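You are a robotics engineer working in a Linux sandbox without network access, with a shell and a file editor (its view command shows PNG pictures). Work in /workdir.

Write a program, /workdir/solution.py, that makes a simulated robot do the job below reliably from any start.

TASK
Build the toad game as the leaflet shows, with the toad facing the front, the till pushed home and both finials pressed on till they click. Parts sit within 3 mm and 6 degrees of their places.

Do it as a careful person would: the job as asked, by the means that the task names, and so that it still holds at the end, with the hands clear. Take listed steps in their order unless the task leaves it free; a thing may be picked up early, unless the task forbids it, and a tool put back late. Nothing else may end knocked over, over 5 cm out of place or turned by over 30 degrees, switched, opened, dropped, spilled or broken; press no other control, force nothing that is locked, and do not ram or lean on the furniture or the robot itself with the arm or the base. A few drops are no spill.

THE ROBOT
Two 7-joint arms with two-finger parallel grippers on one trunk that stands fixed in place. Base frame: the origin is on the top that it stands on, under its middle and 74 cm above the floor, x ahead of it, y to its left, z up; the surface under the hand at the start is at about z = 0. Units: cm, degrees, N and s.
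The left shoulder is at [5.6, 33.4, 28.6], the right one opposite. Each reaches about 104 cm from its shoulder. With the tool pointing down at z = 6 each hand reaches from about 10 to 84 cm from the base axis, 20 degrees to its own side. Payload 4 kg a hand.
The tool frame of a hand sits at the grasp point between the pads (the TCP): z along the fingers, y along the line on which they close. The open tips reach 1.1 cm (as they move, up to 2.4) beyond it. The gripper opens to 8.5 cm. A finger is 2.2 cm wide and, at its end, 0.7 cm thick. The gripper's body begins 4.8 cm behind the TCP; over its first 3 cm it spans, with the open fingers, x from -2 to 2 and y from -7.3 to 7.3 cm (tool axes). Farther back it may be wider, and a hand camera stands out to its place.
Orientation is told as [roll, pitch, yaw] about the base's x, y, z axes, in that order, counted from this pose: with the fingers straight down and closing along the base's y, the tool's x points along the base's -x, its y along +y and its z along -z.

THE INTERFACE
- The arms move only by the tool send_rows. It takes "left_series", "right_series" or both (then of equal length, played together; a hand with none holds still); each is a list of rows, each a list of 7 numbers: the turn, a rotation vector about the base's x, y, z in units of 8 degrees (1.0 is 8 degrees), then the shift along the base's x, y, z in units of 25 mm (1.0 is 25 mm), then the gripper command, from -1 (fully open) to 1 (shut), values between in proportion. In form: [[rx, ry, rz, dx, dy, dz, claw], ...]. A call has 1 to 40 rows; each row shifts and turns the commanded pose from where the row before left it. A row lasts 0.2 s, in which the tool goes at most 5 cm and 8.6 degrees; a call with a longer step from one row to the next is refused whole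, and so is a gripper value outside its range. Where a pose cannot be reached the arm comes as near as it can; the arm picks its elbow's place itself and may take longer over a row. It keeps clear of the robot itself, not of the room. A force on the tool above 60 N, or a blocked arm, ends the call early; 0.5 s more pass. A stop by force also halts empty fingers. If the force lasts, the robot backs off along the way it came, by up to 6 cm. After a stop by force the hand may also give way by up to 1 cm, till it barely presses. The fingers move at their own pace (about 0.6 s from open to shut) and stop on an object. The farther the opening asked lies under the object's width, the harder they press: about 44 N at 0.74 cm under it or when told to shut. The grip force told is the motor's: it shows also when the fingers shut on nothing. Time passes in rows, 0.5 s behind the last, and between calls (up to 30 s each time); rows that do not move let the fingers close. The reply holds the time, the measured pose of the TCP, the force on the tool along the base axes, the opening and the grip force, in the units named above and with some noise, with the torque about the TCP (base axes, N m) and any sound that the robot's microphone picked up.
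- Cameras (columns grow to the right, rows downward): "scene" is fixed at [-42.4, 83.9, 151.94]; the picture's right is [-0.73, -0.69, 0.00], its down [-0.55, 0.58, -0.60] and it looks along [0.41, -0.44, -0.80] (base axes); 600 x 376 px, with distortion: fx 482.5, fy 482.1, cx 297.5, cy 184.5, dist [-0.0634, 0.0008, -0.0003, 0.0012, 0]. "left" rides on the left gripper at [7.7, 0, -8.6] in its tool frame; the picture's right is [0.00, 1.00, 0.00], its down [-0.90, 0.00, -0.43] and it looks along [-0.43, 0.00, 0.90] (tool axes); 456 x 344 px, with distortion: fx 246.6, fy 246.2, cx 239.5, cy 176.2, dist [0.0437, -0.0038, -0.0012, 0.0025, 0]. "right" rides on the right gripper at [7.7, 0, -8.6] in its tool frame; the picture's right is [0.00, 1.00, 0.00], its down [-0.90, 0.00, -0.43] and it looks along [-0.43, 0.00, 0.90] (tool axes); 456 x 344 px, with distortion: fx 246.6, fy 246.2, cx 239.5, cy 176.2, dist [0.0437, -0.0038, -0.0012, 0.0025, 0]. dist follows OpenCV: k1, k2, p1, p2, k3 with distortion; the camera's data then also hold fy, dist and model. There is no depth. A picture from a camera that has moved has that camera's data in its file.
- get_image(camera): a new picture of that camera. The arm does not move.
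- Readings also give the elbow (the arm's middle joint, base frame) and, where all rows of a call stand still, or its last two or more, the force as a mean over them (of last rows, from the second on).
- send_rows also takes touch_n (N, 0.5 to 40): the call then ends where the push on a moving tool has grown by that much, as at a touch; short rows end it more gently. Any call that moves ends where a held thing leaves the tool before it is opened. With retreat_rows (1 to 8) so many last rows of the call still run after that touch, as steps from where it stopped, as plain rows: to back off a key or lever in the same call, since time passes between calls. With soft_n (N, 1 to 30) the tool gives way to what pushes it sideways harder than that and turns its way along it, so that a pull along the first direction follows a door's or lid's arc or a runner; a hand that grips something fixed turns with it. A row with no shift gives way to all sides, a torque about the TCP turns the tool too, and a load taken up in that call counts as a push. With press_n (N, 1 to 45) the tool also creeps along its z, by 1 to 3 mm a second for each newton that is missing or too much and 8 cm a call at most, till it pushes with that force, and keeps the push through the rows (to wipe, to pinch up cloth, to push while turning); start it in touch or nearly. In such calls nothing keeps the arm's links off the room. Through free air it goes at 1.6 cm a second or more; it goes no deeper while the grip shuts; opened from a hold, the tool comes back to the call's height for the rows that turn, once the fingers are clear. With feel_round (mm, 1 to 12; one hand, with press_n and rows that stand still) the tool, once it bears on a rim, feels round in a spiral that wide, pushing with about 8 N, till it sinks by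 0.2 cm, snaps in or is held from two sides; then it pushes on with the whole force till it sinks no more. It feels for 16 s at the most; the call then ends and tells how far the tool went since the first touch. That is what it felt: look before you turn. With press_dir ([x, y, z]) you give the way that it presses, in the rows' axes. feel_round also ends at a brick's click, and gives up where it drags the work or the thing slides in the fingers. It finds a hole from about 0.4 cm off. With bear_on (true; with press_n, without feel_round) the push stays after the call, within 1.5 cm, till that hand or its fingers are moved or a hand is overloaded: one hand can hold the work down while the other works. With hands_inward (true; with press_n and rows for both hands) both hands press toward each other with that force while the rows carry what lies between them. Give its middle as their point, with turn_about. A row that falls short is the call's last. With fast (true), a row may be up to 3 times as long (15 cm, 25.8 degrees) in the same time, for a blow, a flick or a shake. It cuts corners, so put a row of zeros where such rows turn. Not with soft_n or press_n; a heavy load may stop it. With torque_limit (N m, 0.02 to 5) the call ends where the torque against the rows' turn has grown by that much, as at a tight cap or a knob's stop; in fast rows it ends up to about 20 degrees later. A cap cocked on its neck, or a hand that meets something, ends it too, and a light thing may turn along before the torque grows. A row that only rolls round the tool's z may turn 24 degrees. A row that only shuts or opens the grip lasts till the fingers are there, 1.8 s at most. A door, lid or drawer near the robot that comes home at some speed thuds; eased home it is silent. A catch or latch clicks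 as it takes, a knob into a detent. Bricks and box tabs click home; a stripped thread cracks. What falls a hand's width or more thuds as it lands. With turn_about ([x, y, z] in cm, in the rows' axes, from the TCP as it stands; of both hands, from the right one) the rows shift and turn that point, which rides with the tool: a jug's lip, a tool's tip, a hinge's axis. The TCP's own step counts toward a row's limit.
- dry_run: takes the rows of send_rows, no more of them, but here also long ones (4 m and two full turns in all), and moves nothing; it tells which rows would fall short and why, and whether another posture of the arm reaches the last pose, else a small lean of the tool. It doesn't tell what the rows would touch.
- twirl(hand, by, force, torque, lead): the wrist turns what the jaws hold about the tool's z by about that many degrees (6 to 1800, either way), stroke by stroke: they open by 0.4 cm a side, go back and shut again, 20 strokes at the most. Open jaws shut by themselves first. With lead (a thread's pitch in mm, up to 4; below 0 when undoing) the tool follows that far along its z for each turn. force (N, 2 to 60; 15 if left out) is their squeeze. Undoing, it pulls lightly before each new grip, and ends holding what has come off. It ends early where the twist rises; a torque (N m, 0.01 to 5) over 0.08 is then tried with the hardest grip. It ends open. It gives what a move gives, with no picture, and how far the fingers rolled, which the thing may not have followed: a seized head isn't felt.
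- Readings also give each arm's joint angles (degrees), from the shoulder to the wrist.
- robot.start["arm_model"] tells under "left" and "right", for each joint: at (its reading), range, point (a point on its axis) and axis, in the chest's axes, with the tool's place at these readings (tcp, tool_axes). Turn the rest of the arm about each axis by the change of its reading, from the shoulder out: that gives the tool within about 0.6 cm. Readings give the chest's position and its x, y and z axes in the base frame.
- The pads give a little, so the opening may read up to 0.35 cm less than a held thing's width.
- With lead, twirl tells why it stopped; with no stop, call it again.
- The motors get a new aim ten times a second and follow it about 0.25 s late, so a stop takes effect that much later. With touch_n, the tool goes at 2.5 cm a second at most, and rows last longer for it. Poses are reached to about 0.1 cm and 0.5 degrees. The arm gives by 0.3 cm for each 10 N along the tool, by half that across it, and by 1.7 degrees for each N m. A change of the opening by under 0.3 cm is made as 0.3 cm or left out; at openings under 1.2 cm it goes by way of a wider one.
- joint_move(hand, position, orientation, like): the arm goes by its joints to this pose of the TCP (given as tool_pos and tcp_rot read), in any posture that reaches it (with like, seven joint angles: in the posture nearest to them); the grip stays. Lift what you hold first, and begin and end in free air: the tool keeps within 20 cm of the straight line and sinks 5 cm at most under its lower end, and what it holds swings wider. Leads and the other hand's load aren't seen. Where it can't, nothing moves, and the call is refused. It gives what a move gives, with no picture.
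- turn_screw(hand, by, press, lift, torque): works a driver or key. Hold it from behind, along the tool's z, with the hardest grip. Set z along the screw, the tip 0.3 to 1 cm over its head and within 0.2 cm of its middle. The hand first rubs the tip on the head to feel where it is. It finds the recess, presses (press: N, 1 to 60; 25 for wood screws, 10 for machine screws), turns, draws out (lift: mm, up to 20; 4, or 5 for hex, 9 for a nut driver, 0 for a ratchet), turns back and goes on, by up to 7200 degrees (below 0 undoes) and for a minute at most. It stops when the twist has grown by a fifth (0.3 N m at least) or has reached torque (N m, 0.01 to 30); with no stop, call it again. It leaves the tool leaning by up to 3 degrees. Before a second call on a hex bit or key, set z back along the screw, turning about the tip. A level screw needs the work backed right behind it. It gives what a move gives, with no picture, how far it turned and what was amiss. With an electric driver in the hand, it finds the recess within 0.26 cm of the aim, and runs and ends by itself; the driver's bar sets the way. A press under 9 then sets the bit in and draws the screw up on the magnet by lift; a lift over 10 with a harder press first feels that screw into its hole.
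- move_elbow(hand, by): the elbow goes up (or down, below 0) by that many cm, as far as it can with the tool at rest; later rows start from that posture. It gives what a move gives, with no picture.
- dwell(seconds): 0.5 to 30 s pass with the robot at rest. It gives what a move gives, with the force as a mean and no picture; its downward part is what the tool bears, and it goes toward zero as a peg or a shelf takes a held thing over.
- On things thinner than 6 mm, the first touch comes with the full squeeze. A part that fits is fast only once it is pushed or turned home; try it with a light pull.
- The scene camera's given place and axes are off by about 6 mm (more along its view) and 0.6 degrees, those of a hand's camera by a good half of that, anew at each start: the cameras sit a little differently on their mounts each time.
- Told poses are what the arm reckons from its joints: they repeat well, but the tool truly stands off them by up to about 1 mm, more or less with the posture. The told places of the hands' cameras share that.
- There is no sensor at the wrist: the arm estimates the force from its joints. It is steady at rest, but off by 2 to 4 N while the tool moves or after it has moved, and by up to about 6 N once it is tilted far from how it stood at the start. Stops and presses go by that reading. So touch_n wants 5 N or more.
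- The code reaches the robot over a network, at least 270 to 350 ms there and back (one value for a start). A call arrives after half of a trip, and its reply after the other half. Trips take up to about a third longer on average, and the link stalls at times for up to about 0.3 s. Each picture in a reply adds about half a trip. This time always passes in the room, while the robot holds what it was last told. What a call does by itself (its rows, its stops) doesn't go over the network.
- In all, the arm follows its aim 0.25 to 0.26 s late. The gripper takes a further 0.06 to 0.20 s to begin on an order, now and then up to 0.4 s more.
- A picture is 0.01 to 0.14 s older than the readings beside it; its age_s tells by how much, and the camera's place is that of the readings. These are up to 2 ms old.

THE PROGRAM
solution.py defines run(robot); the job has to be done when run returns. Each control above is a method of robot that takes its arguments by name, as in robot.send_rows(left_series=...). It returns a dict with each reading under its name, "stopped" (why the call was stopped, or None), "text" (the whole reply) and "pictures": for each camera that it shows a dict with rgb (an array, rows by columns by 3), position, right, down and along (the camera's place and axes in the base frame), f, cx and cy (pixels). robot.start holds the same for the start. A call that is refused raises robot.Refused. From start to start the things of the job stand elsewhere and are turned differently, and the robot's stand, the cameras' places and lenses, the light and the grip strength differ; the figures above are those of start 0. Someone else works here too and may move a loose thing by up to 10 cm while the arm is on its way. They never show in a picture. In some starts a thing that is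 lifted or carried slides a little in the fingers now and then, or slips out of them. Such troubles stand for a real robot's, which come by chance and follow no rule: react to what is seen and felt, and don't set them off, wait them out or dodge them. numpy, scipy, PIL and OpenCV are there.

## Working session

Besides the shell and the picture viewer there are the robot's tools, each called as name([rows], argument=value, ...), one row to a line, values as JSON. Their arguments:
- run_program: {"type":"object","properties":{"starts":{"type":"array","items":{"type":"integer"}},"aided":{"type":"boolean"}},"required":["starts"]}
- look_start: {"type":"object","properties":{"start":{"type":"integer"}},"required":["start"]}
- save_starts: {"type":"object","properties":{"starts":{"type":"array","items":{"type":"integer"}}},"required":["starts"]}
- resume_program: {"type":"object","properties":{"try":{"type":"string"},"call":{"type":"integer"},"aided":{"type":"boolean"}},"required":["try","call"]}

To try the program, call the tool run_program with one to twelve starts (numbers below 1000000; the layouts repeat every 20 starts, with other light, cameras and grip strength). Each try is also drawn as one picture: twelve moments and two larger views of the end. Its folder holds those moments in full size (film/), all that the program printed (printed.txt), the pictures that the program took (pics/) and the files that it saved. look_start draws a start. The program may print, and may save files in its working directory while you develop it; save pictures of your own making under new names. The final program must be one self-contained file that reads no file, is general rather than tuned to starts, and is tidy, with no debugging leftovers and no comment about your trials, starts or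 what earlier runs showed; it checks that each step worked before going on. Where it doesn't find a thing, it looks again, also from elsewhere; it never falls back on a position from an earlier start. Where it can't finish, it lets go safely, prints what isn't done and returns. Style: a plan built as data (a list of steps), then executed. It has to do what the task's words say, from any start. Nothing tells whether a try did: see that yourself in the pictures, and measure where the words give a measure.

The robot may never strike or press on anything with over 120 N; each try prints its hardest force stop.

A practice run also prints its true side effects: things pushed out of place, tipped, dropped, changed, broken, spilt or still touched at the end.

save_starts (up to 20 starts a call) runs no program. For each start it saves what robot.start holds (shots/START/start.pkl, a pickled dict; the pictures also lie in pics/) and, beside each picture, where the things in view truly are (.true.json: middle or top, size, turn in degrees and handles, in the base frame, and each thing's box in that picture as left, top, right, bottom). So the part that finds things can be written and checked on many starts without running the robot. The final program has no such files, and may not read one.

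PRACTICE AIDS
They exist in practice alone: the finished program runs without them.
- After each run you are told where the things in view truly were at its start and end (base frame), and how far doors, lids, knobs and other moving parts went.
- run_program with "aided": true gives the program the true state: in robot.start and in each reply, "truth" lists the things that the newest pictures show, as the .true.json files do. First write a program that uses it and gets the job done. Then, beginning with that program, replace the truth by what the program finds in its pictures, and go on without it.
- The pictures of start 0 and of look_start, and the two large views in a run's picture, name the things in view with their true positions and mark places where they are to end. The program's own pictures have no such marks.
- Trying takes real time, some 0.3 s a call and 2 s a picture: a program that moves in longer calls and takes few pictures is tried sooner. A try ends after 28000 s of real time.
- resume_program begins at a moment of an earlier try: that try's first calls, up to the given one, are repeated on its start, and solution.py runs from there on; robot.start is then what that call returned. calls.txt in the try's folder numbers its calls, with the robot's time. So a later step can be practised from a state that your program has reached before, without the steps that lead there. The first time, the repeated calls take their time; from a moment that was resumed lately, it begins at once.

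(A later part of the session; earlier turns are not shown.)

```bash
cd /workdir && cat src/c2_parts.py src/d_view.py
```

```text
def toad_shape():
    head = apply(shift(0, -0.7, 4.6) @ turn(X, -25), ball((0, 0, 0), (1.3, 1.3, 0.5)))
    return Shape(0.2, brass=[box((-1.8, 1.8), (-1.8, 1.8), (0, 1.4)), ball((0, 0.55, 2.7), (1.5, 1.5, 1.25)),
                             ball((0, -0.95, 3.35), (1.4, 1.35, 0.33)), head,
                             *both_sides(ball((0.82, -0.1, 5.05), 0.32), ball((1.35, 0.8, 2), (0.45, 1, 0.58)),
                                         rod((1.3, -1.3, 1.4), (1.1, -0.8, 3), 0.28, 6))],
                 grey=[ball((0, -0.6, 3.9), (1.1, 1.1, 0.5))])


def mill_shape():
    blade = box((-1.68, 1.68), (-1.45, 1.45), (-0.1, 0.1))
    return Shape(0.2, brass=[rod((-2.7, 0, 0), (2.7, 0, 0), 0.23), apply(turn(X, 45), blade),
                             apply(turn(X, -45), blade)])


def bridge_shape():
    spokes = [np.array([np.cos(a), np.sin(a)]) for a in np.radians(np.arange(0, 181, 30))]
    arch = [slab([radius * spoke + (0, 1.7) for spoke in pair for radius in (1.5, 2.1)], 0.7)
            for pair in zip(spokes, spokes[1:])]
    return Shape(0.2, brass=both_sides(box((1.5, 2.1), (-0.7, 0.7), (0, 1.7))) + arch)


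def finial_shape():
    return Shape(0.2, brass=[lathe([(1.2, 0), (1.2, 1.1)], 24), lathe([(0.55, 1.1), (0.55, 1.8)], 12),
                             ball((0, 0, 2.35), 0.9, 20)])


def till_shape():
    frame = [box((-5, 5), (0, 6), (0, 0.3)), box((-5, 5), (5.6, 6), (0.3, 2.3)), box((-5, 5), (-0.58, 0.4), (0.02, 2.3)),
             *both_sides(box((4.6, 5), (0.4, 5.6), (0.3, 2.3)), box((1.5, 1.85), (0.4, 5.6), (0.3, 2.3)))]
    plate = [box((-5.6, 5.6), (-0.6, 0), (2.3, 3)), *both_sides(box((5, 5.6), (-0.6, 0), (0, 2.3)))]
    return Shape(0.3, wood=frame, red=plate, brass=[box((-0.8, 0.8), (-2.6, -0.58), (0.9, 2.1))])


def back_wall_shape():
    top = [(x, 8.3 - 0.75 * (x / 9.4) ** 2) for x in np.linspace(-9.4, 9.4, 9)]
    return Shape(0.4, red=[slab(top + [(9.4, 0), (-9.4, 0)], 0.4)])


def side_wall_shape():
    return Shape(0.4, red=[slab([(-7.4, 0), (7.4, 0), (7.4, 7.6), (5, 7.6), (-7.4, 2.85)], 0.4)])


TOAD, MILL, BRIDGE, FINIAL, TILL = toad_shape(), mill_shape(), bridge_shape(), finial_shape(), till_shape()
BACK_WALL, SIDE_WALL = back_wall_shape(), side_wall_shape()
BOARD = Shape(0.6, tray=[box((-10, 10), (-11.5, 11.5), (0, 0.8)), box((-10, 10), (11, 11.5), (0.8, 2))])
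RACK = Shape(0.6, tray=[box((-11, 11), (-8.5, 8.5), (0, 0.8))]
             + both_sides(*[box((3.2, 5.8), (y + 0.45 * s, y + 0.9 * s), (0.8, 2.2)) for y in (-5.5, 0, 5.5) for s in (-1, 1)]))
LEAFLET = Shape(1.5, paper=[apply(turn(Z, 90), slab([(-9.65, 0), (9.65, 26.5), (9.65, 0)], 21))])
STAND = Shape(1.5, black=[lathe([(4.5, 0), (4.5, 8)]), box((-9, 5), (-2.6, 2.6), (6, 9)), rod((0, 0, 8), (-5, 0, 60), 2.5),
                          *[lathe([(5.6, 0), (5.6, 35)]) + (6, y, 0) for y in (-33, 33)]])


def resting(shape, rotation):
    """The pose in which a shape, so turned, stands on z = 0 with its middle over the origin."""
    middle = apply(rotation, shape.middle)
    return shift(-middle[0], -middle[1], -apply(rotation, shape.corners)[:, 2].min()) @ rotation


Grip = namedtuple("Grip", "tool width effort")


def grips(pinch, across, width, bite, leans=(0,), rolls=(0, 180), effort=0.0):
    """Tool poses in a part's frame. The pads close on the pinch point; their tips pass it by the bite."""
    tools = [shift(pinch) @ turn(across, lean) @ align(Y, across) @ DOWN @ turn(Z, roll)
             for lean in leans for roll in rolls]
    return [Grip(tool @ shift(0, 0, bite - fingertip(width)), width, effort) for tool in tools]


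SAME, HALF_TURN = np.eye(4), turn(Z, 180)
ANY_LEAN = range(-120, 121, 15)


@dataclass(eq=False)
class Kind:
    name: str
    shape: Shape
    colours: list                       # the colours by which it is found
    rests: tuple = ((SAME, 360),)       # the ways it can lie, upright first, each with its range of headings
    grips: tuple = ()
    twins: tuple = (SAME,)              # the turns that leave it the same
    count: int = 1
    steady: float = 0                   # the tilt from which it rocks back upright


FURNISHING = {kind.name: kind for kind in [
    Kind("cabinet", CABINET, ["cream", "dark", "green"]), Kind("board", BOARD, ["tray"], [(SAME, 180)]),
    Kind("rack", RACK, ["tray"], [(SAME, 180)]), Kind("leaflet", LEAFLET, ["paper"])]}
KINDS = {kind.name: kind for kind in [
    Kind("toad", TOAD, ["brass"], steady=10,
         rests=[(turn(*tilt), 360) for tilt in ((X, 0), (X, -86), (X, 80), (Y, 90), (Y, -90))],
         grips=grips((0, 0, 1.4), X, 3.6, 0.55, ANY_LEAN)),
    Kind("mill", MILL, ["brass"], [(SAME, 180)], twins=[SAME, HALF_TURN],
         grips=grips((0, 0, 0), X, 5.4, 0.6, (0, -15, 15)) + grips((0, 0, 0), Y, 2.2, 0.3, effort=2)),
    Kind("bridge", BRIDGE, ["brass"], [(SAME, 180), (turn(X, 90), 360)], twins=[SAME, HALF_TURN], count=2,
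         grips=grips((0, 0, 3.4), Y, 1.4, 1.0, (0, -15, 15)) + grips((0, 0, 3.4), Y, 1.4, 0.3, effort=1.5)
         + grips((0, 0, 1.3), X, 4.2, 0.4, ANY_LEAN, effort=2)),
    Kind("back wall", BACK_WALL, ["red"], [(SAME, 180), (turn(X, 90), 360)],
         grips((-2.2, 0, 4), Y, 0.8, 1.2, rolls=[0]) + grips((2.2, 0, 4), Y, 0.8, 1.2, rolls=[180])
         + grips((0, 0, 6), Y, 0.8, 1.0, (0, -15, 15), effort=2)),
    Kind("side wall", SIDE_WALL, ["red"], [(SAME, 360), (turn(X, 90), 360), (turn(X, -90), 360)], count=2,
         grips=grips((0.7, 0, 3.6), Y, 0.8, 1.1) + grips((1, 0, 4.6), Y, 0.8, 0.8, (0, -15, 15), effort=1)),
    Kind("finial", FINIAL, ["brass"], [(SAME, 1), (turn(X, 101), 360)], count=2, steady=20,
         twins=[turn(Z, angle) for angle in range(0, 360, 30)],
         grips=grips((0, 0, 0.65), X, 2.4, 0.45) + grips((0, 0, 0.8), X, 2.4, 0.4, (-58, -65), effort=1)
         + grips((0, 0, 0.8), X, 2.4, 0.4, (-73, -100), effort=3)),
    Kind("till", TILL, ["red", "brass"],
         grips=grips((0, -2.3, 1.5), X, 1.6, 0.65, (0, 10)) + grips((0, 3, 2), X, 3.7, 0.5, range(-30, 31, 15), effort=1))]}

# seat: the part's place in the cabinet's frame. way_in: how it gets there from where it first meets the cabinet.
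Step = namedtuple("Step", "name kind seat way_in")
PLAN = [Step(name, KINDS[kind], seat, np.array(way_in, float)) for name, kind, seat, way_in in [
    ("toad", "toad", shift(0, 2.6, 6.4), (0, 0, -0.6)),
    ("mill", "mill", shift(0, -4.6, 8.8), (0, 0, -1.05)),
    ("left bridge", "bridge", shift(-6, -4.2, 6.4), (0, 0, -0.6)),
    ("right bridge", "bridge", shift(6, -4.2, 6.4), (0, 0, -0.6)),
    ("back wall", "back wall", shift(0, 7.9, DECK), (0, 0, -8)),
    ("left side wall", "side wall", shift(-9.9, 0, DECK) @ turn(Z, 90), (0, 0, -8)),
    ("right side wall", "side wall", shift(9.9, 0, DECK) @ turn(Z, 90), (0, 0, -8)),
    ("left finial", "finial", shift(-9.9, 7.9, POST_TOP), (0, 0, -0.8)),
    ("right finial", "finial", shift(9.9, 7.9, POST_TOP), (0, 0, -0.8)),
    ("till", "till", shift(0, -9.5, 1.7), (0, 5.5, 0))]]
# ---------------------------------------------------------------------------
# Pictures
# ---------------------------------------------------------------------------

# Each material is a line of tones (log red/green, log blue/green), counted from
# the deck's cream, and the width of that line. Gloss draws a tone toward grey.
MATERIALS = {
    "cream": ([(-0.03, 0.08), (0.07, -0.12)], 0.06),
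    "wood": ([(0.24, -0.12), (0.42, -0.5)], 0.06),
    "table": ([(0.3, 0.2), (0.68, -0.22), (0.87, -0.85)], 0.09),
    "brass": ([(0.25, -0.8), (0.5, -1.3), (0.9, -2.2)], 0.12),
    "green": ([(-0.6, 0.1), (-0.8, -0.35), (-1.5, -0.25)], 0.18),
    "red": ([(1.0, 0.4), (1.5, 0), (2.4, 0)], 0.15),
    "grey": ([(-0.1, 0.42), (-0.2, 0.55)], 0.1)}
LOOKS = {"tray": "wood", "paper": "grey"}
CREAM = np.array([0.2, -0.62])
TONE_STEP, TONE_LIMIT = 0.025, 2.5


def material_table():
    """For each tone, the chance of each material."""
    axis = np.arange(-TONE_LIMIT, TONE_LIMIT + TONE_STEP, TONE_STEP)
    tones = np.stack(np.meshgrid(axis, axis, indexing="ij"), -1)
    scores = []
    for line, width in MATERIALS.values():
        points = np.vstack([np.linspace(a, b, 12) for a, b in zip(line, line[1:])])
        scores.append((1 + (length(tones[:, :, None] - points).min(2) / width) ** 2 / 6) ** -4)
    return np.float32(scores / np.sum(scores, 0))


MATERIAL_TABLE = material_table()


def small_motion(values):
    """A shift (three values) and a turn (three more) as one pose."""
    return shift(values[:3]) @ turn(values[3:6])


def sample(image, pixels):
    """The image's values at pixel places given as rows x columns x 2; zero outside."""
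    return cv2.remap(image, pixels.astype(np.float32), None, cv2.INTER_LINEAR)


def fill(canvas, corners, value):
    outline = cv2.convexHull(np.int32(np.clip(corners, -4000, 4000) * 16))
    cv2.fillConvexPoly(canvas, outline, value, shift=4)


def camera_pose(picture):
    pose = shift(picture["position"])
    pose[:3, :3] = Rotation.from_matrix(np.array([picture["right"], picture["down"], picture["along"]]).T).as_matrix()
    return pose


class Camera:
    """What is known of a hand camera: its told mount, that mount's error and its colour cast."""

    def __init__(self, picture, tool):
        self.mount = inv(tool) @ camera_pose(picture)
        self.error, self.cream, self.calibrated = np.eye(4), CREAM, False


class View:
    """One picture from a hand camera, with the hand as it then stood."""

    def __init__(self, picture, camera, gap):
        self.camera, self.told = camera, camera_pose(picture)
        self.tool = self.told @ inv(camera.mount)
        self.hand = [Body(shape, self.tool) for shape in gripper_shapes(round(gap, 1))]
        self.focal = np.array([picture["f"], picture.get("fy", picture["f"])])
        self.centre = np.array([picture["cx"], picture["cy"]])
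        self.dist = np.array(picture.get("dist", np.zeros(5)), float)
        self.light = cv2.GaussianBlur(((picture["rgb"].astype(np.float32) + 0.5) / 256) ** 2.2, (0, 0), 0.6)
        logs = np.log(self.light + 0.002)
        self.tones = logs[..., [0, 2]] - logs[..., [1]]
        self.develop()

    def develop(self):
        """Applies the camera's calibration and sorts the pixels by material."""
        self.pose = self.told @ self.camera.error
        self.eye = self.pose[:3, 3]
        cells = np.rint((np.clip(self.tones - self.camera.cream, -TONE_LIMIT, TONE_LIMIT) + TONE_LIMIT) / TONE_STEP)
        chance = dict(zip(MATERIALS, MATERIAL_TABLE[:, cells[..., 0].astype(int), cells[..., 1].astype(int)]))
        brightness = self.light[..., 1]
        deck = np.average(brightness, weights=chance["cream"] * brightness + 1e-9)
        chance["dark"] = 1 / (1 + (brightness / np.float32(0.25 * deck)) ** 4)
        chance["cream"] = chance["cream"] * (1 - chance["dark"])
        chance["paper"] = chance["grey"] * np.clip(brightness / 0.1 - 1, 0, 1)
        chance["tray"] = chance["wood"] + chance["brass"] + chance["red"]
        chance["brass"] = np.maximum(chance["brass"], 0.45 * np.clip(10 * self.light[..., 0] - 7.5, 0, 1))
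        self.chance = chance
        self.open = 1 - self.covered(patches(self.hand), 3)

    def project(self, points):
        local = (points - self.eye) @ self.pose[:3, :3]
        x, y = np.clip(np.moveaxis(local[..., :2] / np.maximum(local[..., 2:], 1e-3), -1, 0), -3, 3)
        k1, k2, p1, p2, k3 = self.dist
        r = np.minimum(x * x + y * y, 2)
        gain = 1 + r * (k1 + r * (k2 + r * k3))
        return np.stack([x * gain + 2 * p1 * x * y + p2 * (r + 2 * x * x),
                         y * gain + 2 * p2 * x * y + p1 * (r + 2 * y * y)], -1) * self.focal + self.centre

    def covered(self, solids, margin):
        """One where these solids, grown by some pixels, show in the picture, else zero."""
        canvas = np.zeros(self.light.shape[:2], np.float32)
        for solid in solids:
            if np.min((solid.points - self.eye) @ self.pose[:3, 2]) > 1:
                fill(canvas, self.project(solid.points), 1.0)
        return cv2.dilate(canvas, np.ones((2 * margin + 1,) * 2, np.uint8))


# ---------------------------------------------------------------------------
# Finding things by their coloured silhouettes
# ---------------------------------------------------------------------------

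Match = namedtuple("Match", "score share seen pose")


class Evidence:
    """What some views show round a place, laid out on a level grid through it.

    Pixels that the hand or the given solids cover count neither for nor against anything.
    """

    def __init__(self, views, solids, middle, half, cell):
        self.middle, self.cell = np.array(middle, float), cell
        self.half = np.ceil(np.broadcast_to(half, 2) / cell).astype(int)
        xs, ys = (np.arange(-n, n + 1) * cell for n in self.half)
        self.grid = np.stack(np.meshgrid(xs, ys, 0.0), -1)[:, :, 0] + middle
        self.layers = []
        for view in views:
            pixels = view.project(self.grid)
            known = sample(view.open * (1 - view.covered(solids, 1)), pixels)
            if known.any():
                self.layers.append((view, pixels, known, {}))

    @staticmethod
    def votes(layer, colour):
        view, pixels, known, cache = layer
        if colour not in cache:
            cache[colour] = known * (1.75 * sample(view.chance[colour], pixels) - 0.75)
        return cache[colour]

    def blobs(self, colour, area):
        """Middles of the patches of this colour on which the views agree, the largest first."""
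        votes = sum(self.votes(layer, colour) for layer in self.layers)
        seen = sum(layer[2] for layer in self.layers)
        _, _, stats, middles = cv2.connectedComponentsWithStats(
            np.uint8(votes > np.maximum(0.4 * seen, 0.4) * np.ones(self.grid.shape[:2])))
        areas = stats[:, cv2.CC_STAT_AREA] * self.cell ** 2
        return [self.middle + np.r_[(middles[label] - self.half) * self.cell, 0]
                for label in 1 + np.argsort(-areas[1:]) if areas[label] > area]

    def match(self, group, pose, colours, span):
        """Slides a group of bodies from a pose by up to span; gives the best fit of their colours."""
        drawing = patches(Body(shape, pose @ place) for shape, place in group)
        corners = np.vstack([patch.points for patch in drawing])
        ends = np.cumsum([len(patch.points) for patch in drawing])[:-1]
        steps = np.ceil(np.broadcast_to(span, 2) / self.cell).astype(int)
        total, stencils = np.zeros(2 * steps[::-1] + 1, np.float32), []
        for layer in self.layers:
            eye = layer[0].eye
            cast = eye + (corners - eye) * (eye[2] - self.middle[2]) / np.maximum(eye[2] - corners[:, 2:], 1)
            cells = (cast - self.middle)[:, :2] / self.cell + self.half
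            low = np.maximum(np.floor(cells.min(0)), steps).astype(int)
            high = np.minimum(np.ceil(cells.max(0)) + 1, 2 * self.half + 1 - steps).astype(int)
            if np.any(high <= low):
                continue
            canvas = np.zeros(3 * (high - low)[::-1], np.uint8)
            for patch, corners_here in zip(drawing, np.split(3 * (cells - low) + 1, ends)):
                if patch.normal is None or patch.normal @ (eye - patch.points[0]) > 0:
                    fill(canvas, corners_here, colours.index(patch.colour) + 1 if patch.colour in colours else 0)
            canvas = canvas[1::3, 1::3]
            window = np.s_[low[1] - steps[1]:high[1] + steps[1], low[0] - steps[0]:high[0] + steps[0]]
            for number, colour in enumerate(colours, 1):
                stencil = np.float32(canvas == number)
                if stencil.any():
                    total += cv2.matchTemplate(self.votes(layer, colour)[window], stencil, cv2.TM_CCORR)
            stencils.append((layer[2][window], canvas > 0))
        row, column = np.unravel_index(total.argmax(), total.shape)
        seen = sum(known[row:, column:][:len(used), :len(used.T)][used].sum() for known, used in stencils)
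        whole = max((used.sum() for _, used in stencils), default=0)
        offset = (np.array([column, row]) - steps) * self.cell
        return Match(total.max() * self.cell ** 2, total.max() / (seen + 1), seen / (whole + 1), shift(*offset, 0) @ pose)


# ---------------------------------------------------------------------------
# Measuring things by their edges
# ---------------------------------------------------------------------------

Outline = namedtuple("Outline", "points pixels normals weights")
Measure = namedtuple("Measure", "values doubts support")


def outline(shape, pose, view, blockers):
    """The points of a shape's outline that a view shows, with their pixels, outward normals and colours."""
    edges, eye = shape.edges, apply(inv(pose), view.eye)
    rays = eye - edges.points
    chosen = np.flatnonzero((rays * edges.first).sum(1) * (rays * edges.second).sum(1) < 0)
    pixels = view.project(apply(pose, edges.points[chosen]))
    chosen = chosen[np.all((pixels > 5) & (pixels < np.array(view.light.shape[1::-1]) - 6), axis=1)]
    for other, place in [Body(shape, pose), *view.hand, *blockers]:
        local = inv(place) @ pose
        entry = other.entry(apply(local, eye), apply(local, edges.points[chosen]))
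        chosen = chosen[entry > 1 - 0.06 / length(rays[chosen])]
    points = edges.points[chosen]
    pixels, ahead, outside = (view.project(apply(pose, points + 0.01 * way)) for way in (
        0, edges.tangents[chosen], edges.first[chosen] + edges.second[chosen]))
    normals = unit((ahead - pixels)[:, ::-1] * (1, -1))
    normals *= np.sign(((outside - pixels) * normals).sum(1, keepdims=True))
    clear = length(ahead - pixels) > 0.2 * 0.01 * view.focal[0] / length(rays[chosen])
    return points[clear], pixels[clear], normals[clear], edges.colours[chosen][clear]


def trace(shape, pose, view, blockers, reach):
    """Looks across the expected outline, so many pixels each way, for the edge of the thing's colour."""
    points, pixels, normals, colours = outline(shape, pose, view, blockers)
    offsets, weights = np.zeros(len(points)), np.zeros(len(points))
    steps = np.arange(-reach - 2.5, reach + 2.6, 0.5)
    for colour in set(colours):
        own = colours == colour
        places = pixels[own, None] + steps[:, None] * normals[own, None]
        light, chance = sample(view.light, places), sample(view.chance[colour], places)
        tone = np.exp(np.insert(MATERIALS[LOOKS.get(colour, colour)][0][1] + view.camera.cream, 1, 0))
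        rise = light[:, 2:] - light[:, :-2]
        rise = length(rise - 0.75 * (rise @ unit(tone))[..., None] * unit(tone))[:, 3:-3]
        before, peak, after = rise[:, :-2], rise[:, 1:-1], rise[:, 2:]
        fitting = (0.05 + chance[:, :-10]) * (1.1 - chance[:, 10:])
        merit = (peak >= before) * (peak > after) * peak * fitting * (1 - 0.4 * (steps[5:-5] / reach) ** 2)
        best = np.arange(len(merit)), merit.argmax(1)
        bend = np.minimum(before[best] - 2 * peak[best] + after[best], -1e-9)
        offsets[own] = steps[5:-5][best[1]] + np.clip(0.25 * (before[best] - after[best]) / bend, -0.25, 0.25)
        grain = 0.0015 + 0.01 * light.mean((1, 2))
        weights[own] = (merit[best] > 0) * fitting[best] / (1 + (grain / (peak[best] + 1e-9)) ** 2)
    return Outline(points, pixels + offsets[:, None] * normals, normals, weights)


def measure(shape, views, placing, spreads, blockers=(), reaches=(5, 2.5, 1.5)):
    """The values at which placing(values, view) lays the shape's outline on the pictures' edges.

    The spreads tell how far each value is expected to lie from zero.
    """
    spreads = np.array(spreads, float)
    free = np.flatnonzero(spreads)
    values = np.zeros(len(spreads))
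    for reach in reaches:
        traces = [trace(shape, placing(values, view), view, blockers, reach) for view in views]

        def misses(trial):
            return np.concatenate([((view.project(apply(placing(trial, view), t.points)) - t.pixels) * t.normals).sum(1)
                                   for view, t in zip(views, traces)])

        miss = misses(values)
        slopes = np.array([misses(values + 0.01 * step) - miss for step in np.diag(spreads)[free]]).T / 0.01
        trust = np.concatenate([t.weights * 300 / (20 + t.weights.sum()) for t in traces])
        change = np.zeros(len(free))
        for width in np.geomspace(reach, 0.25 * reach, 6):
            closeness = 1 / (1 + ((miss + slopes @ change) / width) ** 2) ** 2
            weighted = slopes.T * trust * closeness
            normal = weighted @ slopes + np.eye(len(free))
            change = np.linalg.solve(normal, -weighted @ miss - values[free] / spreads[free])
        values[free] += change * spreads[free]
    doubts = np.zeros(len(spreads))
    doubts[free] = np.sqrt(np.diag(inv(normal))) * spreads[free]
    near = np.abs(miss + slopes @ change) < 1
    return Measure(values, doubts, np.concatenate([t.weights for t in traces])[near].sum() / (len(miss) + 5))


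def nudged(body, values):
    """A body's pose after a small motion about its middle, along the base's axes."""
    return about(apply(body.pose, body.shape.middle), small_motion(values)) @ body.pose


def settle(body, views, spreads, blockers=(), reaches=(5, 2.5, 1.5)):
    """A body's pose as its edges in the views give it, and how well they support it."""
    found = measure(body.shape, views, lambda values, view: nudged(body, values), spreads, blockers, reaches)
    return nudged(body, found.values), found


def calibrate(camera, views, cabinet):
    """Finds a camera's mount error and colour cast, and the cabinet's pose. False if the views disagree."""
    def placing(values, view):
        sway = values[12 + 6 * views.index(view):][:6]
        return view.pose @ inv(view.pose @ small_motion(values[6:12] + sway)) @ nudged(cabinet, values)

    spreads = [1, 1, 0, 0, 0, 3] + [0.4] * 6 + [0.03] * 6 * len(views)
    found = measure(CABINET, views, placing, spreads, (), (9, 6, 3, 2, 1.5))
    if found.support < 0.5:
        return False
    cabinet.pose = nudged(cabinet, found.values)
    deck = apply(cabinet.pose, [[(x, y, DECK) for x in np.linspace(-4, 4, 9) for y in (-8, -2, -1, 0, 6, 7, 8)]])
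    tones = np.vstack([sample(view.tones, view.project(deck))[sample(view.open, view.project(deck)) > 0.99]
                       for view in views])
    camera.error, camera.cream = camera.error @ small_motion(found.values[6:12]), np.median(tones, axis=0)
    for view in views:
        view.develop()
    return True
```

```bash
cd /workdir && cat src/e_scene.py src/k_kin.py src/l_arm.py
```

```text
# ---------------------------------------------------------------------------
# What is on the table
# ---------------------------------------------------------------------------

class Thing:
    """A part or a piece of the furnishing, and where it was last seen."""

    def __init__(self, kind, pose):
        self.kind, self.shape, self.pose, self.lost = kind, kind.shape, pose, False

    def __iter__(self):
        return iter((self.shape, self.pose))

    @property
    def middle(self):
        return apply(self.pose, self.shape.middle)


def solids_of(bodies, above=-np.inf):
    return [patch for patch in patches(bodies) if patch.normal is None and patch.points[:, 2].max() > above]


def best_match(evidence, group, poses, colours, span):
    return max((evidence.match(group, pose, colours, span) for pose in poses), key=lambda match: match.score)


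def sharpen(kind, group, match, views, solids, turns):
    """Searches finely round a rough match."""
    radius = kind.shape.radius
    for span in (0.3 * radius, 0.1 * radius):
        middle = apply(match.pose, kind.shape.middle)
        evidence = Evidence(views, solids, middle, 2 * radius, min(0.25, radius / 22))
        poses = [about(middle, turn(Z, angle)) @ match.pose for angle in turns]
        match, turns = best_match(evidence, group, poses, kind.colours, span), np.divide(turns, 3)
    return match


def identify(kind, views, solids, place):
    """The way in which a part of this kind, resting near a place, explains the pixels best."""
    group, radius, rough = [Body(kind.shape, SAME)], kind.shape.radius, []
    for rotation, period in kind.rests:
        rest = resting(kind.shape, rotation)
        evidence = Evidence(views, solids, place + apply(rest, kind.shape.middle), 2.5 * radius + 2, radius / 12)
        poses = [shift(place) @ turn(Z, angle) @ rest for angle in range(0, period, 15)]
        rough.append(best_match(evidence, group, poses, kind.colours, 2 + radius / 4))
    return sharpen(kind, group, max(rough, key=lambda match: match.score), views, solids, (-10, -5, 0, 5, 10))


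def sun_contrast(pose, views, blockers):
    """How much yellower than the wall between them the sun's rays are; None if that face isn't seen."""
    spokes = [(r * np.cos(a), -0.4, 1.3 + r * np.sin(a))
              for r in np.linspace(2.5, 5.5, 7) for a in np.radians(np.arange(60, 121, 10))]
    points, on_ray = apply(pose, spokes), np.arange(len(spokes)) % 7 % 2 == 1
    contrasts = []
    for view in views:
        pixels = view.project(points)[None]
        seen = sample(view.open, pixels)[0] > 0.99
        for shape, place in blockers:
            seen &= shape.entry(apply(inv(place), view.eye), apply(inv(place), points)) > 1
        if -unit(view.eye - points[0]) @ pose[:3, 1] > 0.2 and seen.mean() > 0.5:
            redness = sample(view.tones, pixels)[0, :, 0]
            contrasts.append(np.mean(redness[seen & ~on_ray]) - np.mean(redness[seen & on_ray]))
    return max(contrasts, default=None)


class Scene:
    """The furnishing, the loose parts and the parts already fitted to the cabinet."""

    def __init__(self):
        self.furnishing, self.loose, self.fitted = {}, [], []

    @property
    def cabinet(self):
        return self.furnishing["cabinet"].pose

    def game(self):
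        """The cabinet and what is fitted to it, in the cabinet's frame."""
        return [Body(CABINET, SAME)] + [Body(*part) for part in self.fitted]

    def bodies(self, *without):
        things = [thing for thing in [*self.furnishing.values(), *self.loose] if thing not in without]
        return [Body(*thing) for thing in things] + [
            Body(part.shape, self.cabinet @ part.pose) for part in self.fitted if part not in without]

    def ground(self, point):
        """Height of what a part would stand on here."""
        tops = [0.0]
        for name, top in ("board", 0.8), ("rack", 0.8), ("cabinet", DECK):
            if name in self.furnishing:
                shape, pose = self.furnishing[name]
                if np.all(np.abs(apply(inv(pose), point)[:2]) < shape.corners.max(0)[:2]):
                    tops.append(top)
        return max(tops)

    def missing(self):
        known = [part.kind.name for part in self.loose + self.fitted]
        return [kind for name, kind in KINDS.items() if known.count(name) < kind.count]

    def agreement(self, thing, views, span=0.5):
        """How well the views bear out that a thing is still where it was."""
        radius, foot = thing.shape.radius, apply(thing.pose, thing.shape.corners)[:, 2].min()
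        is_cabinet = thing.shape is CABINET
        others = solids_of(self.bodies(thing, *(self.fitted if is_cabinet else ())), foot + 1)
        evidence = Evidence(views, others, thing.middle, 2 * radius, min(0.25, radius / 22))
        return evidence.match(self.game() if is_cabinet else [Body(thing.shape, SAME)], thing.pose,
                              thing.kind.colours, span)

    def gone(self, thing, views):
        match = self.agreement(thing, views)
        return match.seen > 0.5 and match.share < 0.15

    def find_furnishing(self, kind, views):
        """Searches the whole table for the cabinet, a tray or the leaflet."""
        old = self.furnishing.get(kind.name)
        group = self.game() if kind.shape is CABINET else [Body(kind.shape, SAME)]
        solids = solids_of(self.bodies(old, *self.fitted), DECK) if kind.shape is CABINET else solids_of(self.bodies(old))
        x = 58 if kind.shape is LEAFLET else 33
        evidence = Evidence(views, solids, (x, 0, kind.shape.middle[2]), (50, 80), 0.7)
        poses = [shift(x, 0, 0) @ turn(Z, angle) for angle in range(0, kind.rests[0][1], 10)]
        match = best_match(evidence, group, poses, kind.colours, (20, 50))
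        flips = [match, match._replace(pose=match.pose @ HALF_TURN)][:1 + (kind.shape is CABINET)]
        match = max((sharpen(kind, group, flip, views, solids, (-6, -3, 0, 3, 6)) for flip in flips),
                    key=lambda flip: flip.score)
        if match.share > 0.25 and match.seen > 0.3:
            rim_near = kind.shape is BOARD and match.pose[0, 1] < 0
            thing = self.furnishing.setdefault(kind.name, Thing(kind, SAME))
            thing.pose, thing.lost = match.pose @ HALF_TURN if rim_near else match.pose, False
            return True
        return False

    def find_parts(self, views, around, half):
        """Searches round a place for the parts whose whereabouts aren't known, the best fits first."""
        for colour in "red", "brass":
            count = None
            while count != len(self.loose) and (wanted := [kind for kind in self.missing() if kind.colours[0] == colour]):
                count, spots = len(self.loose), self.spots(views, colour, around, half)[:2 * len(wanted) + 3]
                fits = [(identify(kind, views, *spot), kind, number) for number, spot in enumerate(spots) for kind in wanted]
                used = set()
                for match, kind, number in sorted(fits, key=lambda fit: -fit[0].score):
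                    if number not in used and kind in self.missing() and match.share > 0.25:
                        used.add(number)
                        again = self.agreement(Thing(kind, match.pose), views)
                        if again.score > 0.6 * match.score and again.seen > 0.5:
                            self.loose.append(Thing(kind, again.pose))

    def spots(self, views, colour, around, half):
        """Places with pixels of a colour that nothing known explains, each with the solids that may hide it."""
        found = []
        for level in 0, DECK:
            solids = solids_of(self.bodies(), level + 1) + solids_of(self.loose)
            for place in Evidence(views, solids, (*around[:2], level + 2), half, 0.25).blobs(colour, 1):
                if abs(self.ground(place) - level) < 1:
                    found.append((solids, np.r_[place[:2], self.ground(place)]))
        return found

    def refine(self, thing, views):
        """Brings a thing's pose in line with its edges; gives how well they support it."""
        upright = slope(thing.pose[:3, 2]) < 3
        spreads = (0.4, 0.4, 0, 0, 0, 6) if upright else (0.4, 0.4, 0.12, 4, 4, 8)
        thing.pose, found = settle(thing, views, spreads, self.bodies(thing))
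        if thing.shape is FINIAL and not upright:
            thing.pose = thing.pose @ turn(Z, heading(thing.pose[2]) - 90)
        return found.support

    def find_sun(self, wall, views):
        """Turns the back wall's pose so that its front is the face with the sun. False if no face is seen."""
        front, back = (sun_contrast(wall.pose @ flip, views, self.bodies(wall)) for flip in (SAME, HALF_TURN))
        if front is None and back is None:
            return False
        if (0.3 if back is None else back) > (0.3 if front is None else front):
            wall.pose = wall.pose @ HALF_TURN
        return True


# ---------------------------------------------------------------------------
# Arm kinematics
# ---------------------------------------------------------------------------

class Chain:
    """The joints of one arm, used to choose postures well inside their ranges."""

    REST = np.array([0.0, 20, -30, 90, 0, 70, 0])
    PULL = np.array([0.02, 0.1, 1.0, 0.0, 0.1, 0.05, 0.0])
    MARGIN = np.array([15.0, 15, 15, 5, 15, 8, 14])

    def __init__(self, model, chest):
        self.zero = np.array(model["at"])
        self.low, self.high = np.array(model["range"]).T
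        self.points = apply(chest, model["point"])
        self.axes = unit(np.array(model["axis"]) @ chest[:3, :3].T)
        tool = shift(model["tcp"])
        tool[:3, :3] = Rotation.from_matrix(np.array(model["tool_axes"]).T).as_matrix()
        self.tool = chest @ tool

    def forward(self, angles):
        """Tool pose, and a point and an axis for each joint."""
        motion, points, axes = np.eye(4), [], []
        for point, axis, angle in zip(self.points, self.axes, angles - self.zero):
            points.append(apply(motion, point))
            axes.append(motion[:3, :3] @ axis)
            step = turn(axis, angle)
            step[:3, 3] = point - step[:3, :3] @ point
            motion = motion @ step
        return motion @ self.tool, np.array(points), np.array(axes)

    def follow(self, goal, angles, relax=False):
        """Angles near the given ones that come close to the goal, and whether they are a valid answer.

        With relax, the spare freedom moves the arm toward its rest posture.
        """
        low, high = self.low + self.MARGIN, self.high - self.MARGIN
        for _ in range(60):
            pose, points, axes = self.forward(angles)
            error = np.r_[goal[:3, 3] - pose[:3, 3], rotvec(goal @ inv(pose)) / 2]
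            jacobian = np.c_[np.radians(np.cross(axes, pose[:3, 3] - points)), axes / 2].T
            excess = np.clip(angles, low, high) - angles
            pull = self.PULL * 1e-3 * relax
            stiff = 0.05 * (excess != 0) * relax
            step = np.linalg.solve(30 * jacobian.T @ jacobian + np.diag(pull + stiff + 1e-3),
                                   30 * jacobian.T @ error + pull * (self.REST - angles) + stiff * excess)
            angles = angles + step * min(1, 25 / np.abs(step).max(initial=1e-9))
            if np.abs(step).max() < 0.3:
                break
        inside = np.all((angles > self.low + 1) & (angles < self.high - 1))
        return angles, inside and length(error) < 0.3

    def postures(self, goal):
        """Easy postures that reach the goal, the easiest first."""
        wrist = goal[:3, 3] - 31 * goal[:3, 2] - self.points[1]
        seed = self.REST.copy()
        seed[0] = self.zero[0]
        _, points, axes = self.forward(seed)
        seed[0] += axes[0, 2] * ((heading(wrist) - heading(points[5] - points[1]) + 180) % 360 - 180)
        pose, _, axes = self.forward(seed)
        roll = rotvec(align(goal[:3, 2], pose[:3, 2]) @ goal @ inv(pose)) @ axes[6]
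        answers = [self.follow(goal, np.r_[seed[:6], last], relax=True)
                   for last in (roll - 360, roll, roll + 360) if abs(last) < 235]
        return sorted((angles for angles, valid in answers if valid), key=self.strain)

    def strain(self, angles):
        room = np.minimum(angles - self.low, self.high - angles) / self.MARGIN
        straight_wrist = max(0, 1 - abs(angles[5]) / 20)
        return (self.PULL @ ((angles - self.REST) / 90) ** 2
                + np.sum(np.maximum(0, 1.3 - room) ** 2) + 2 * straight_wrist)


# ---------------------------------------------------------------------------
# One arm
# ---------------------------------------------------------------------------

OPEN, SHUT = 8.5, 0.0


class Setback(Exception):
    """Something didn't go as planned."""


def raised(pose, height):
    """The pose, lifted to at least this height."""
    return shift(0, 0, max(0, height - pose[2, 3])) @ pose


def between(start, goal, pace):
    """Poses that lead from one pose to another in steps of a row."""
    distance, angle = apart(start, goal)
    count = int(np.ceil(max(distance / pace, angle / 7.5, 1)))
    return [blend(start, goal, share) for share in np.arange(1, count + 1) / count]


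class Arm:
    """Moves a hand and keeps its latest readings. A part in the hand is `part`, held by `grip`."""

    def __init__(self, robot, side):
        self.robot, self.side = robot, side
        self.outward = 1 if side == "left" else -1
        self.opening, self.part, self.grip, self.parked = OPEN, None, None, False
        self.read(robot.start)
        chest = shift(robot.start["chest position"])
        chest[:3, :3] = np.array(robot.start["chest axes"]).T
        self.chain = Chain(robot.start["arm_model"][side], chest)
        self.camera = Camera(robot.start["pictures"][side], self.tool)

    def read(self, reply):
        self.tool = shift(reply[f"{self.side}_tool_pos"])
        self.tool[:3, :3] = Rotation.from_euler("xyz", reply[f"{self.side}_tcp_rot"], degrees=True).as_matrix()
        self.tool = self.tool @ DOWN
        self.angles = np.array(reply[f"{self.side}_joint angles"])
        self.gap, self.force = reply[f"{self.side}_finger_gap"], np.array(reply[f"{self.side}_ft_force"])
        self.stopped, self.text = reply["stopped"], reply["text"]
        if self.part:
            self.part.pose = self.tool @ inv(self.grip.tool)
            if self.gap < min(0.5 * self.grip.width, self.grip.width - 0.45):
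                name, self.part.lost, self.part = self.part.kind.name, True, None
                raise Setback(f"the {name} slipped out of the fingers")

    def look(self):
        view = View(self.robot.get_image(camera=self.side)["pictures"][self.side], self.camera, self.gap)
        if self.part:
            self.part.pose = view.tool @ inv(self.grip.tool)
        return view

    def at(self, pose):
        distance, angle = apart(self.tool, pose)
        return distance < 0.5 and angle < 1

    def play(self, poses, **options):
        """Sends the hand through poses that lie a row apart. False if it was stopped or fell short."""
        for first in range(0, len(poses), 40):
            chunk = poses[first:first + 40]
            rows = [[*(rotvec(b @ inv(a)) / 8).tolist(), *((b - a)[:3, 3] / 2.5).tolist(), 1 - 2 * self.opening / OPEN]
                    for a, b in zip([self.tool] + chunk, chunk)]
            self.read(self.robot.send_rows(**{f"{self.side}_series": rows}, **options))
            if self.stopped or not self.at(chunk[-1]):
                return False
        return True

    def glide(self, goal, pace=3.5, **options):
        return self.play(between(self.tool, goal, pace), **options)

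    def go(self, goal, pace=3.5, **options):
        if not self.glide(goal, pace, **options):
            raise Setback(f"the {self.side} hand didn't get where it was sent")

    def close_in(self, goal):
        """Goes to a pose nearby and takes out what is left of the error."""
        self.go(goal, 1.5)
        for _ in range(2):
            distance, angle = apart(self.tool, goal)
            if distance > 0.035 or angle > 0.25:
                self.go(goal)

    def set_fingers(self, opening):
        self.opening = min(opening, OPEN)
        self.play([self.tool])

    def swing(self, goal):
        """Poses that lead straight to the goal, rolling the way that ends in an easy posture; and that posture."""
        postures = self.chain.postures(goal)
        if not postures:
            raise Setback(f"a place is out of the {self.side} arm's reach")
        posture = min(postures, key=lambda angles: self.chain.strain(angles) + abs(angles[6] - self.angles[6]) / 300)
        unrolled = align(self.tool[:3, 2], goal[:3, 2]) @ self.tool
        unrolled[:3, 3] = goal[:3, 3]
        wanted = posture[6] - self.chain.follow(unrolled, self.angles)[0][6]
        roll = rotvec(inv(unrolled) @ goal)[2]
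        roll += 360 * np.round((wanted * self.chain.axes[6] @ self.chain.tool[:3, 2] - roll) / 360)
        distance, angle = apart(self.tool, unrolled)
        shares = np.linspace(0, 1, 2 + int(max(distance / (3.5 if self.part else 4.3), np.hypot(angle, roll) / 7.4)))
        return [blend(self.tool, unrolled, share) @ turn(Z, roll * share) for share in shares], posture

    def strain(self, tool):
        """How awkward a pose is for this arm."""
        postures = self.chain.postures(tool)
        return self.chain.strain(postures[0]) + max(0, -self.outward * tool[1, 3]) / 25 if postures else np.inf

    def cramped(self, posture):
        return self.chain.strain(self.angles) > self.chain.strain(posture) + 1.2

    def twisted(self):
        """Whether the shoulder is wound so far from rest that rows would soon meet a joint's limit."""
        return abs(self.angles[2] - Chain.REST[2]) > 95 or abs(self.angles[0]) > 135

    def rearrange(self, goal, posture):
        """Goes by the joints, to take up an easy posture."""
        orientation = Rotation.from_matrix((goal @ DOWN)[:3, :3]).as_euler("xyz", degrees=True)
        self.read(self.robot.joint_move(hand=self.side, position=goal[:3, 3].tolist(),
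                                        orientation=orientation.tolist(), like=posture.tolist()))
```

```bash
cd /workdir && cat src/m_plan.py src/z_dev.py dev.py
```

```text
# ---------------------------------------------------------------------------
# Choosing grips and ways
# ---------------------------------------------------------------------------

# A way to take or leave a part: its pose, the fingers' opening there, and whether that is its seat.
Hold = namedtuple("Hold", "cost pose opening seated", defaults=[False])
Carry = namedtuple("Carry", "cost arm part grip source")
LIFTS = (0.4, 1.5, 3, 6, 10)
STEEPEST = 56       # the most that the hand leans
GAP = 0.35          # between a part and the cabinet when they are lined up


def cheapest(options):
    return min(filter(None, options), key=lambda option: option.cost, default=None)


def room(tools, gap, obstacles, enough=0.6):
    """How far the hand stays from the table and the obstacles at these poses; its body needs more."""
    least = enough
    for shape, margin in zip(gripper_shapes(round(gap, 1)), (0, 0.35)):
        bodies = [Body(shape, tool) for tool in tools]
        least = min(least, clearance(bodies, obstacles, enough + margin) - margin,
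                    min(lowest(*body) for body in bodies) - margin)
    return least


class Planner:
    """Finds how a part gets to its seat: straight, or set down and taken anew on the way.

    It remembers what it has worked out, so it serves for one state of the scene only.
    """

    def __init__(self, scene, arms, part, step, cabinet):
        self.arms, self.part, self.step, self.cabinet = arms, part, step, cabinet
        self.around = scene.bodies(part, scene.furnishing["cabinet"], *scene.fitted) + [Body(STAND, SAME)]
        self.obstacles = self.around + [Body(shape, cabinet @ place) for shape, place in scene.game()]
        self.known = {}

    def remembered(self, work, *key):
        key = tuple(item.round(2).tobytes() if isinstance(item, np.ndarray) else item for item in key)
            self.known[key] = work()

    def hold(self, arm, pose, grip):
        """How the hand takes or leaves the part at this pose, from above; None if it can't."""
        tool = pose @ grip.tool
        lean = slope(-tool[:3, 2])
        if lean > STEEPEST or abs(tool[2, 1]) > 0.3 or room([tool], grip.width, self.obstacles) < 0.06:
            return None
        way = [shift(0, 0, lift) @ tool for lift in LIFTS]
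        for play in 0.8, 0.5, 0.3, 0.15:
            opening = min(grip.width + 2 * play, OPEN)
            free = room(way, opening, self.obstacles + [Body(self.part.shape, pose)])
            if free > min(0.5 * play, 0.25) and room([tool], opening, self.obstacles) > 0.04:
                cost = arm.strain(tool) + (lean / 40) ** 2 + 0.3 / free
                return Hold(cost, pose, opening) if cost < 12 else None
        return None

    def seating(self, arm, grip):
        """The best way to bring the part, so held, into its seat."""
        def option(seat):
            hold, way_in = self.hold(arm, self.cabinet @ seat, grip), self.step.way_in
            if hold and way_in[2] == 0:
                outside = self.cabinet @ shift(-way_in - GAP * unit(way_in)) @ seat
                sweep = [Body(self.part.shape, blend(outside, hold.pose, share)) for share in (0, 0.25, 0.5)]
                before, free = self.hold(arm, outside, grip), clearance(sweep, self.around, 1)
                hold = before and free > 0.2 and hold._replace(cost=max(hold.cost, before.cost) + 0.3 / free)
            return hold and hold._replace(seated=True)

        return self.remembered(lambda: cheapest(option(self.step.seat @ twin) for twin in self.part.kind.twins),
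                               "seating", arm, grip.tool)

    def can_seat(self):
        return any(self.seating(arm, grip) for arm in self.arms for grip in self.part.kind.grips)

    @cached_property
    def spots(self):
        """Free places on the table, the roomy and near ones first."""
        places = np.array(list(itertools.product(range(20, 51, 5), range(-48, 49, 6), [0.0])))
        free = np.min([shape.distance(apply(inv(pose), places + 0.4 * Z)) for shape, pose in self.obstacles], 0)
        free -= self.part.shape.radius
        merit = np.minimum(free, 6) - 0.12 * length(places - self.part.middle) - 0.2 * np.abs(places[:, 0] - 39)
        chosen = []
        for index in np.argsort(-merit):
            if free[index] > 1 and all(length(places[index] - place) > 9 for place in chosen):
                chosen.append(places[index])
        return chosen[:4]

    def staging(self, arm, grip, carries):
        """Where to set down the part, so held, to get it to its seat in so many more carries."""
        kind = self.part.kind
        for rotation, _ in kind.rests:
            rest = resting(kind.shape, rotation)
            back = -(rest @ grip.tool)[:3, 2]
            rock = np.clip(slope(back) - 42, 0, kind.steady if slope(rest[:3, 2]) < 1 else 0)
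            rocked = shift(0, 0, 0.1) @ resting(kind.shape, turn(unit(np.cross(back, Z)), rock) @ rotation)
            for spot in self.spots if slope(back) - rock < STEEPEST else []:
                options = []
                for place in (shift(spot) @ turn(Z, angle) for angle in range(0, 360, 45)):
                    hold = self.hold(arm, place @ rocked, grip)
                    options += [(hold, place @ rest)] if hold else []
                for hold, landing in sorted(options, key=lambda option: option[0].cost):
                    if not carries or self.remembered(lambda: self.carry(landing, carries), "carry", landing, carries):
                        return hold
        return None

    def onward(self, arm, grip, carries):
        return self.seating(arm, grip) if carries == 1 else self.staging(arm, grip, carries - 1)

    def carry(self, pose, carries):
        """The first of so many carries that take the part from this pose to its seat, or None."""
        takings, best = [], None
        for arm, grip in itertools.product(self.arms, self.part.kind.grips):
            if arm.outward * pose[1, 3] > -15 and (carries > 1 or self.seating(arm, grip)):
                hold = cheapest(self.hold(arm, pose @ twin, grip) for twin in self.part.kind.twins)
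                takings += [Carry(hold.cost + grip.effort + arm.parked, arm, self.part, grip, hold)] if hold else []
        for taking in sorted(takings, key=lambda taking: taking.cost):
            if (not best or carries == 1) and (target := self.onward(taking.arm, taking.grip, carries)):
                best = cheapest([best, taking._replace(cost=taking.cost + target.cost)])
        return best




# ======================= DEV ONLY =======================
import pickle, time, traceback, sys
DEV = dict(n=0, truth=[], clock=0, calls=0)
def fmt(v, d=2): return '[' + ' '.join(f'{x:.{d}f}' for x in np.ravel(v)) + ']'
def caller(k=2):
    f = sys._getframe(k); names = []
    while f and len(names) < 2:
        if f.f_code.co_name not in ('play', 'glide', 'go', 'wrapped', '<listcomp>', '<lambda>', 'dev_play', 'dev_look', 'dev_measure', 'settle'): names.append(f.f_code.co_name)
        f = f.f_back
    return '<'.join(names)
def log(*a): print(f"{DEV['clock']:.0f}#{DEV['calls']}", *a)
class Spy:
    def __init__(s, r): s.r = r; s.start = r.start; s.Refused = r.Refused; DEV['keys'] = set(r.start)
    def __getattr__(s, n):
        def f(**k):
            DEV['calls'] += 1
            d = getattr(s.r, n)(**k); DEV['clock'] = d.get('clock', DEV['clock']); DEV['reply'] = d
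            if n == 'get_image': DEV['truth'] = d.get('truth', [])
            if n == 'joint_move': log('JOINT_MOVE', k['hand'], fmt(k['position'], 0), fmt(k['like'], 0))
            return d
        return f
_play, _look, _measure, _run = Arm.play, Arm.look, measure, run
def dev_play(s, poses, **o):
    try: ok = _play(s, poses, **o)
    finally:
        extra = [l[:230] for l in s.text.split('\n') if l.split(':')[0] not in DEV['keys'] and 'joints allow' not in l and 'mean force' not in l and 'changed by as much' not in l and l.strip()]
        log(s.side[0], caller(), len(poses), o or '', fmt(s.tool[:3, 3]), 'e', fmt((poses[-1] - s.tool)[:3, 3]), f'{apart(s.tool, poses[-1])[1]:.1f}', 'F', fmt(s.force, 0), 'g', s.gap,
            *(['q', fmt(s.angles, 0)] if 'transit' in caller() else []), 'TOUCH' if s.stopped and 'changed by' in s.stopped else '', *extra)
    return ok
def dev_look(s):
    v = _look(s); DEV['n'] += 1; v.number = DEV['n']; p = DEV['reply']['pictures'][s.side]; B = DEV['builder']
    pickle.dump(dict(picture=p, side=s.side, gap=s.gap, mount=s.camera.mount, error=s.camera.error, cream=s.camera.cream, truth=DEV['truth'], where=caller(),
                     things=[(t.kind.name, t.pose) for t in [*B.scene.furnishing.values(), *B.scene.loose]], fitted=[(t.kind.name, t.pose) for t in B.scene.fitted],
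                     held=s.part and (s.part.kind.name, s.grip.tool, s.grip.width)), open(f"v{DEV['n']:03d}.pkl", 'wb'))
    t = [t for t in DEV['truth'] if s.part and s.part.kind.name in t['name'].replace('toad game', '')]
    note = ''
    if t:
        t = min(t, key=lambda t: length(s.part.middle - t['centre']))
        note = f"held true-believed (tool) {fmt(v.tool[:3, :3].T @ (t['centre'] - s.part.middle))} tilt {t['tilt']} yaw {t['yaw']} vs {heading(s.part.pose[:3, 0]):.1f}"
    log('LOOK', DEV['n'], s.side[0], caller(), note)
    return v
def dev_measure(shape, views, *a, **k):
    f = _measure(shape, views, *a, **k)
    name = [n for n, kind in {**FURNISHING, **KINDS}.items() if kind.shape is shape][0]
    log('   measure', name, caller(), fmt(f.values[:12]), 'sd', fmt(f.doubts[:6]), f'sup {f.support:.2f}')
    return f
Arm.play, Arm.look, measure = dev_play, dev_look, dev_measure
def wrap(cls, name, say):
    old = getattr(cls, name)
    def wrapped(s, *a, **k):
        t = time.process_time(); r = old(s, *a, **k); m = say(s, a, r)
        if m is not None: log('  ', name, m, f'({time.process_time() - t:.1f}s)')
        return r
    setattr(cls, name, wrapped)
wrap(Builder, 'install', lambda s, a, r: f'======== {a[0].name} {r}')
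wrap(Builder, 'short_by', lambda s, a, r: f'{r:.2f}')
wrap(Scene, 'gone', lambda s, a, r: f'{a[0].kind.name} {r} {fmt(s.agreement(*a)[1:3])}' if r or s.agreement(*a).share < .4 and s.agreement(*a).seen > .5 else None)
wrap(Scene, 'find_parts', lambda s, a, r: ' '.join(f'{p.kind.name}{fmt(p.middle, 1)}/{slope(p.pose[:3, 2]):.0f}' for p in s.loose))
wrap(Scene, 'find_furnishing', lambda s, a, r: f'{a[0].name} {r and fmt(s.furnishing[a[0].name].middle, 1)}')
_init = Workshop.__init__
def dev_init(s, robot): DEV['builder'] = s; _init(s, robot)
Workshop.__init__ = dev_init
def run(robot):
    try: _run(Spy(robot))
    except Exception: print(traceback.format_exc())
    log('END')
import os,pickle,glob,json,sys,time
def load(*mods):
    for m in mods: exec(compile(open(f'/workdir/src/{m}.py').read(),m,'exec'),globals())
load('a_base','b_shape','c_models','c2_parts','d_view','e_scene','k_kin','l_arm','m_plan')
def pose_of(d,side):
    T=shift(d[side+'_tool_pos']); T[:3,:3]=Rotation.from_euler('xyz',d[side+'_tcp_rot'],degrees=True).as_matrix(); return T@DOWN
CAMS={}
def VW(run,n,cal=None):
    d=pickle.load(open(f'{run}/{n}.pkl','rb')); side,p=list(d['pictures'].items())[0]
    st=int(run.split('start')[-1])
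    if (st,side) not in CAMS:
        f=f'{run}/start.pkl' if os.path.exists(f'{run}/start.pkl') else f'/workdir/shots/{st}/start.pkl'
        s0=pickle.load(open(f,'rb')); CAMS[st,side]=Camera(s0['pictures'][side],pose_of(s0,side))
    if cal is not None: CAMS[st,side].error=cal
    v=View(p,CAMS[st,side],d['last'][side+'_finger_gap'] if 'last' in d else 8.5)
    v.rgb=p['rgb']; v.name=n; v.side=side; return v
def contour(shape,pose,v,outer=False):
    e=shape.edges; eye=apply(inv(pose),v.pose[:3,3]); r=unit(eye-e.points)
    a=(r*e.first).sum(1); b=(r*e.second).sum(1); k=np.flatnonzero(a*b<0)
    k=k[shape.entry(eye,e.points[k])>1-.05/length(eye-e.points[k])]
    return k
def crop(v,bodies,centre,half,size=400,gain=.8):
    uv=v.project(np.array(centre,float)); h=half*246/apply(inv(v.pose),centre)[2]
    z=size/2/h; M=np.array([[z,0,size/2-z*uv[0]],[0,z,size/2-z*uv[1]]])
    im=cv2.warpAffine(v.rgb,M,(size,size),flags=cv2.INTER_CUBIC)[...,::-1]
    im=np.ascontiguousarray((255*np.clip(im/max(1,np.percentile(im,99.8)),0,1)**gain).astype(np.uint8))
    for sh,T in bodies:
        for p in v.project(apply(T,sh.edges.points[contour(sh,T,v)]))@M[:,:2].T+M[:,2]:
            cv2.circle(im,tuple(np.int32(p*8)),9,(255,40,0),-1,cv2.LINE_AA,3)
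    cv2.putText(im,getattr(v,'name',''),(3,12),0,.45,(0,255,255),1); return im
def sheet(ims,out,cols=4):
    ims=list(ims)
    while len(ims)%cols: ims.append(ims[0]*0)
    cv2.imwrite(out,np.vstack([np.hstack(ims[i:i+cols]) for i in range(0,len(ims),cols)]))
SH={'toad game cabinet':CABINET,'back wall':BACK_WALL,'side wall':SIDE_WALL,'brass toad':TOAD,'brass mill':MILL,'brass bridge':BRIDGE,'score till':TILL,'brass finial':FINIAL,'toad game leaflet':LEAFLET,'brass parts board':BOARD}
def truth_bodies(things):
    out=[]
    for t in things:
        n=t['name']; sh=SH.get(n,RACK); R=turn(Z,t['yaw']+(90 if 'rack' in n else 0))
        if 'finial' in n and t['tilt']>30: R=None
        if R is None: out.append((n,None,shift(t['centre']))); continue
        out.append((n,sh,shift(t['centre'])@R@shift(-sh.middle)))
    return out
def layout(s):
    th=[]
    for f in sorted(glob.glob(f'/workdir/shots/{s%20}/pics/*.true.json')):
        for t in json.load(open(f))['things']:
            if not any(u['name']==t['name'] and u['centre']==t['centre'] for u in th): th.append(t)
    return th
COL=dict(table=(40,60,110),wood=(120,170,220),brass=(0,255,255),cream=(220,255,220),green=(0,170,0),red=(60,0,255),paper=(255,200,200))
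def classes(v):
    return np.uint8(np.clip(sum(v.chance[c][...,None]*np.array(k) for c,k in COL.items())*(.5+.5*v.open[...,None]),0,255))
class Fake:
    def __init__(s,st): s.start=pickle.load(open(f'/workdir/shots/{st}/start.pkl','rb'))
def true_scene(s):
    sc=Scene()
    for t in layout(s):
        n=t['name']; R=turn(Z,t['yaw']+(90 if 'rack' in n else 0))
        k=[k for k in [*FURNISHING.values(),*KINDS.values()] if k.name in n.replace('toad game','').replace('wall board','')][0]
        if 'finial' in n and t['tilt']>30: R=turn(Z,t['yaw']+90)@turn(X,t['tilt'])
        T=shift(t['centre'])@R@shift(-k.shape.middle)
        if 'finial' in n and t['tilt']>30: T=shift(0,0,(0.8 if t['centre'][2]>1.6 else 0)-lowest(k.shape,T))@T
        if k.name in FURNISHING: sc.furnishing[k.name]=Thing(k,T)
        else: sc.loose.append(Thing(k,T))
    return sc
```

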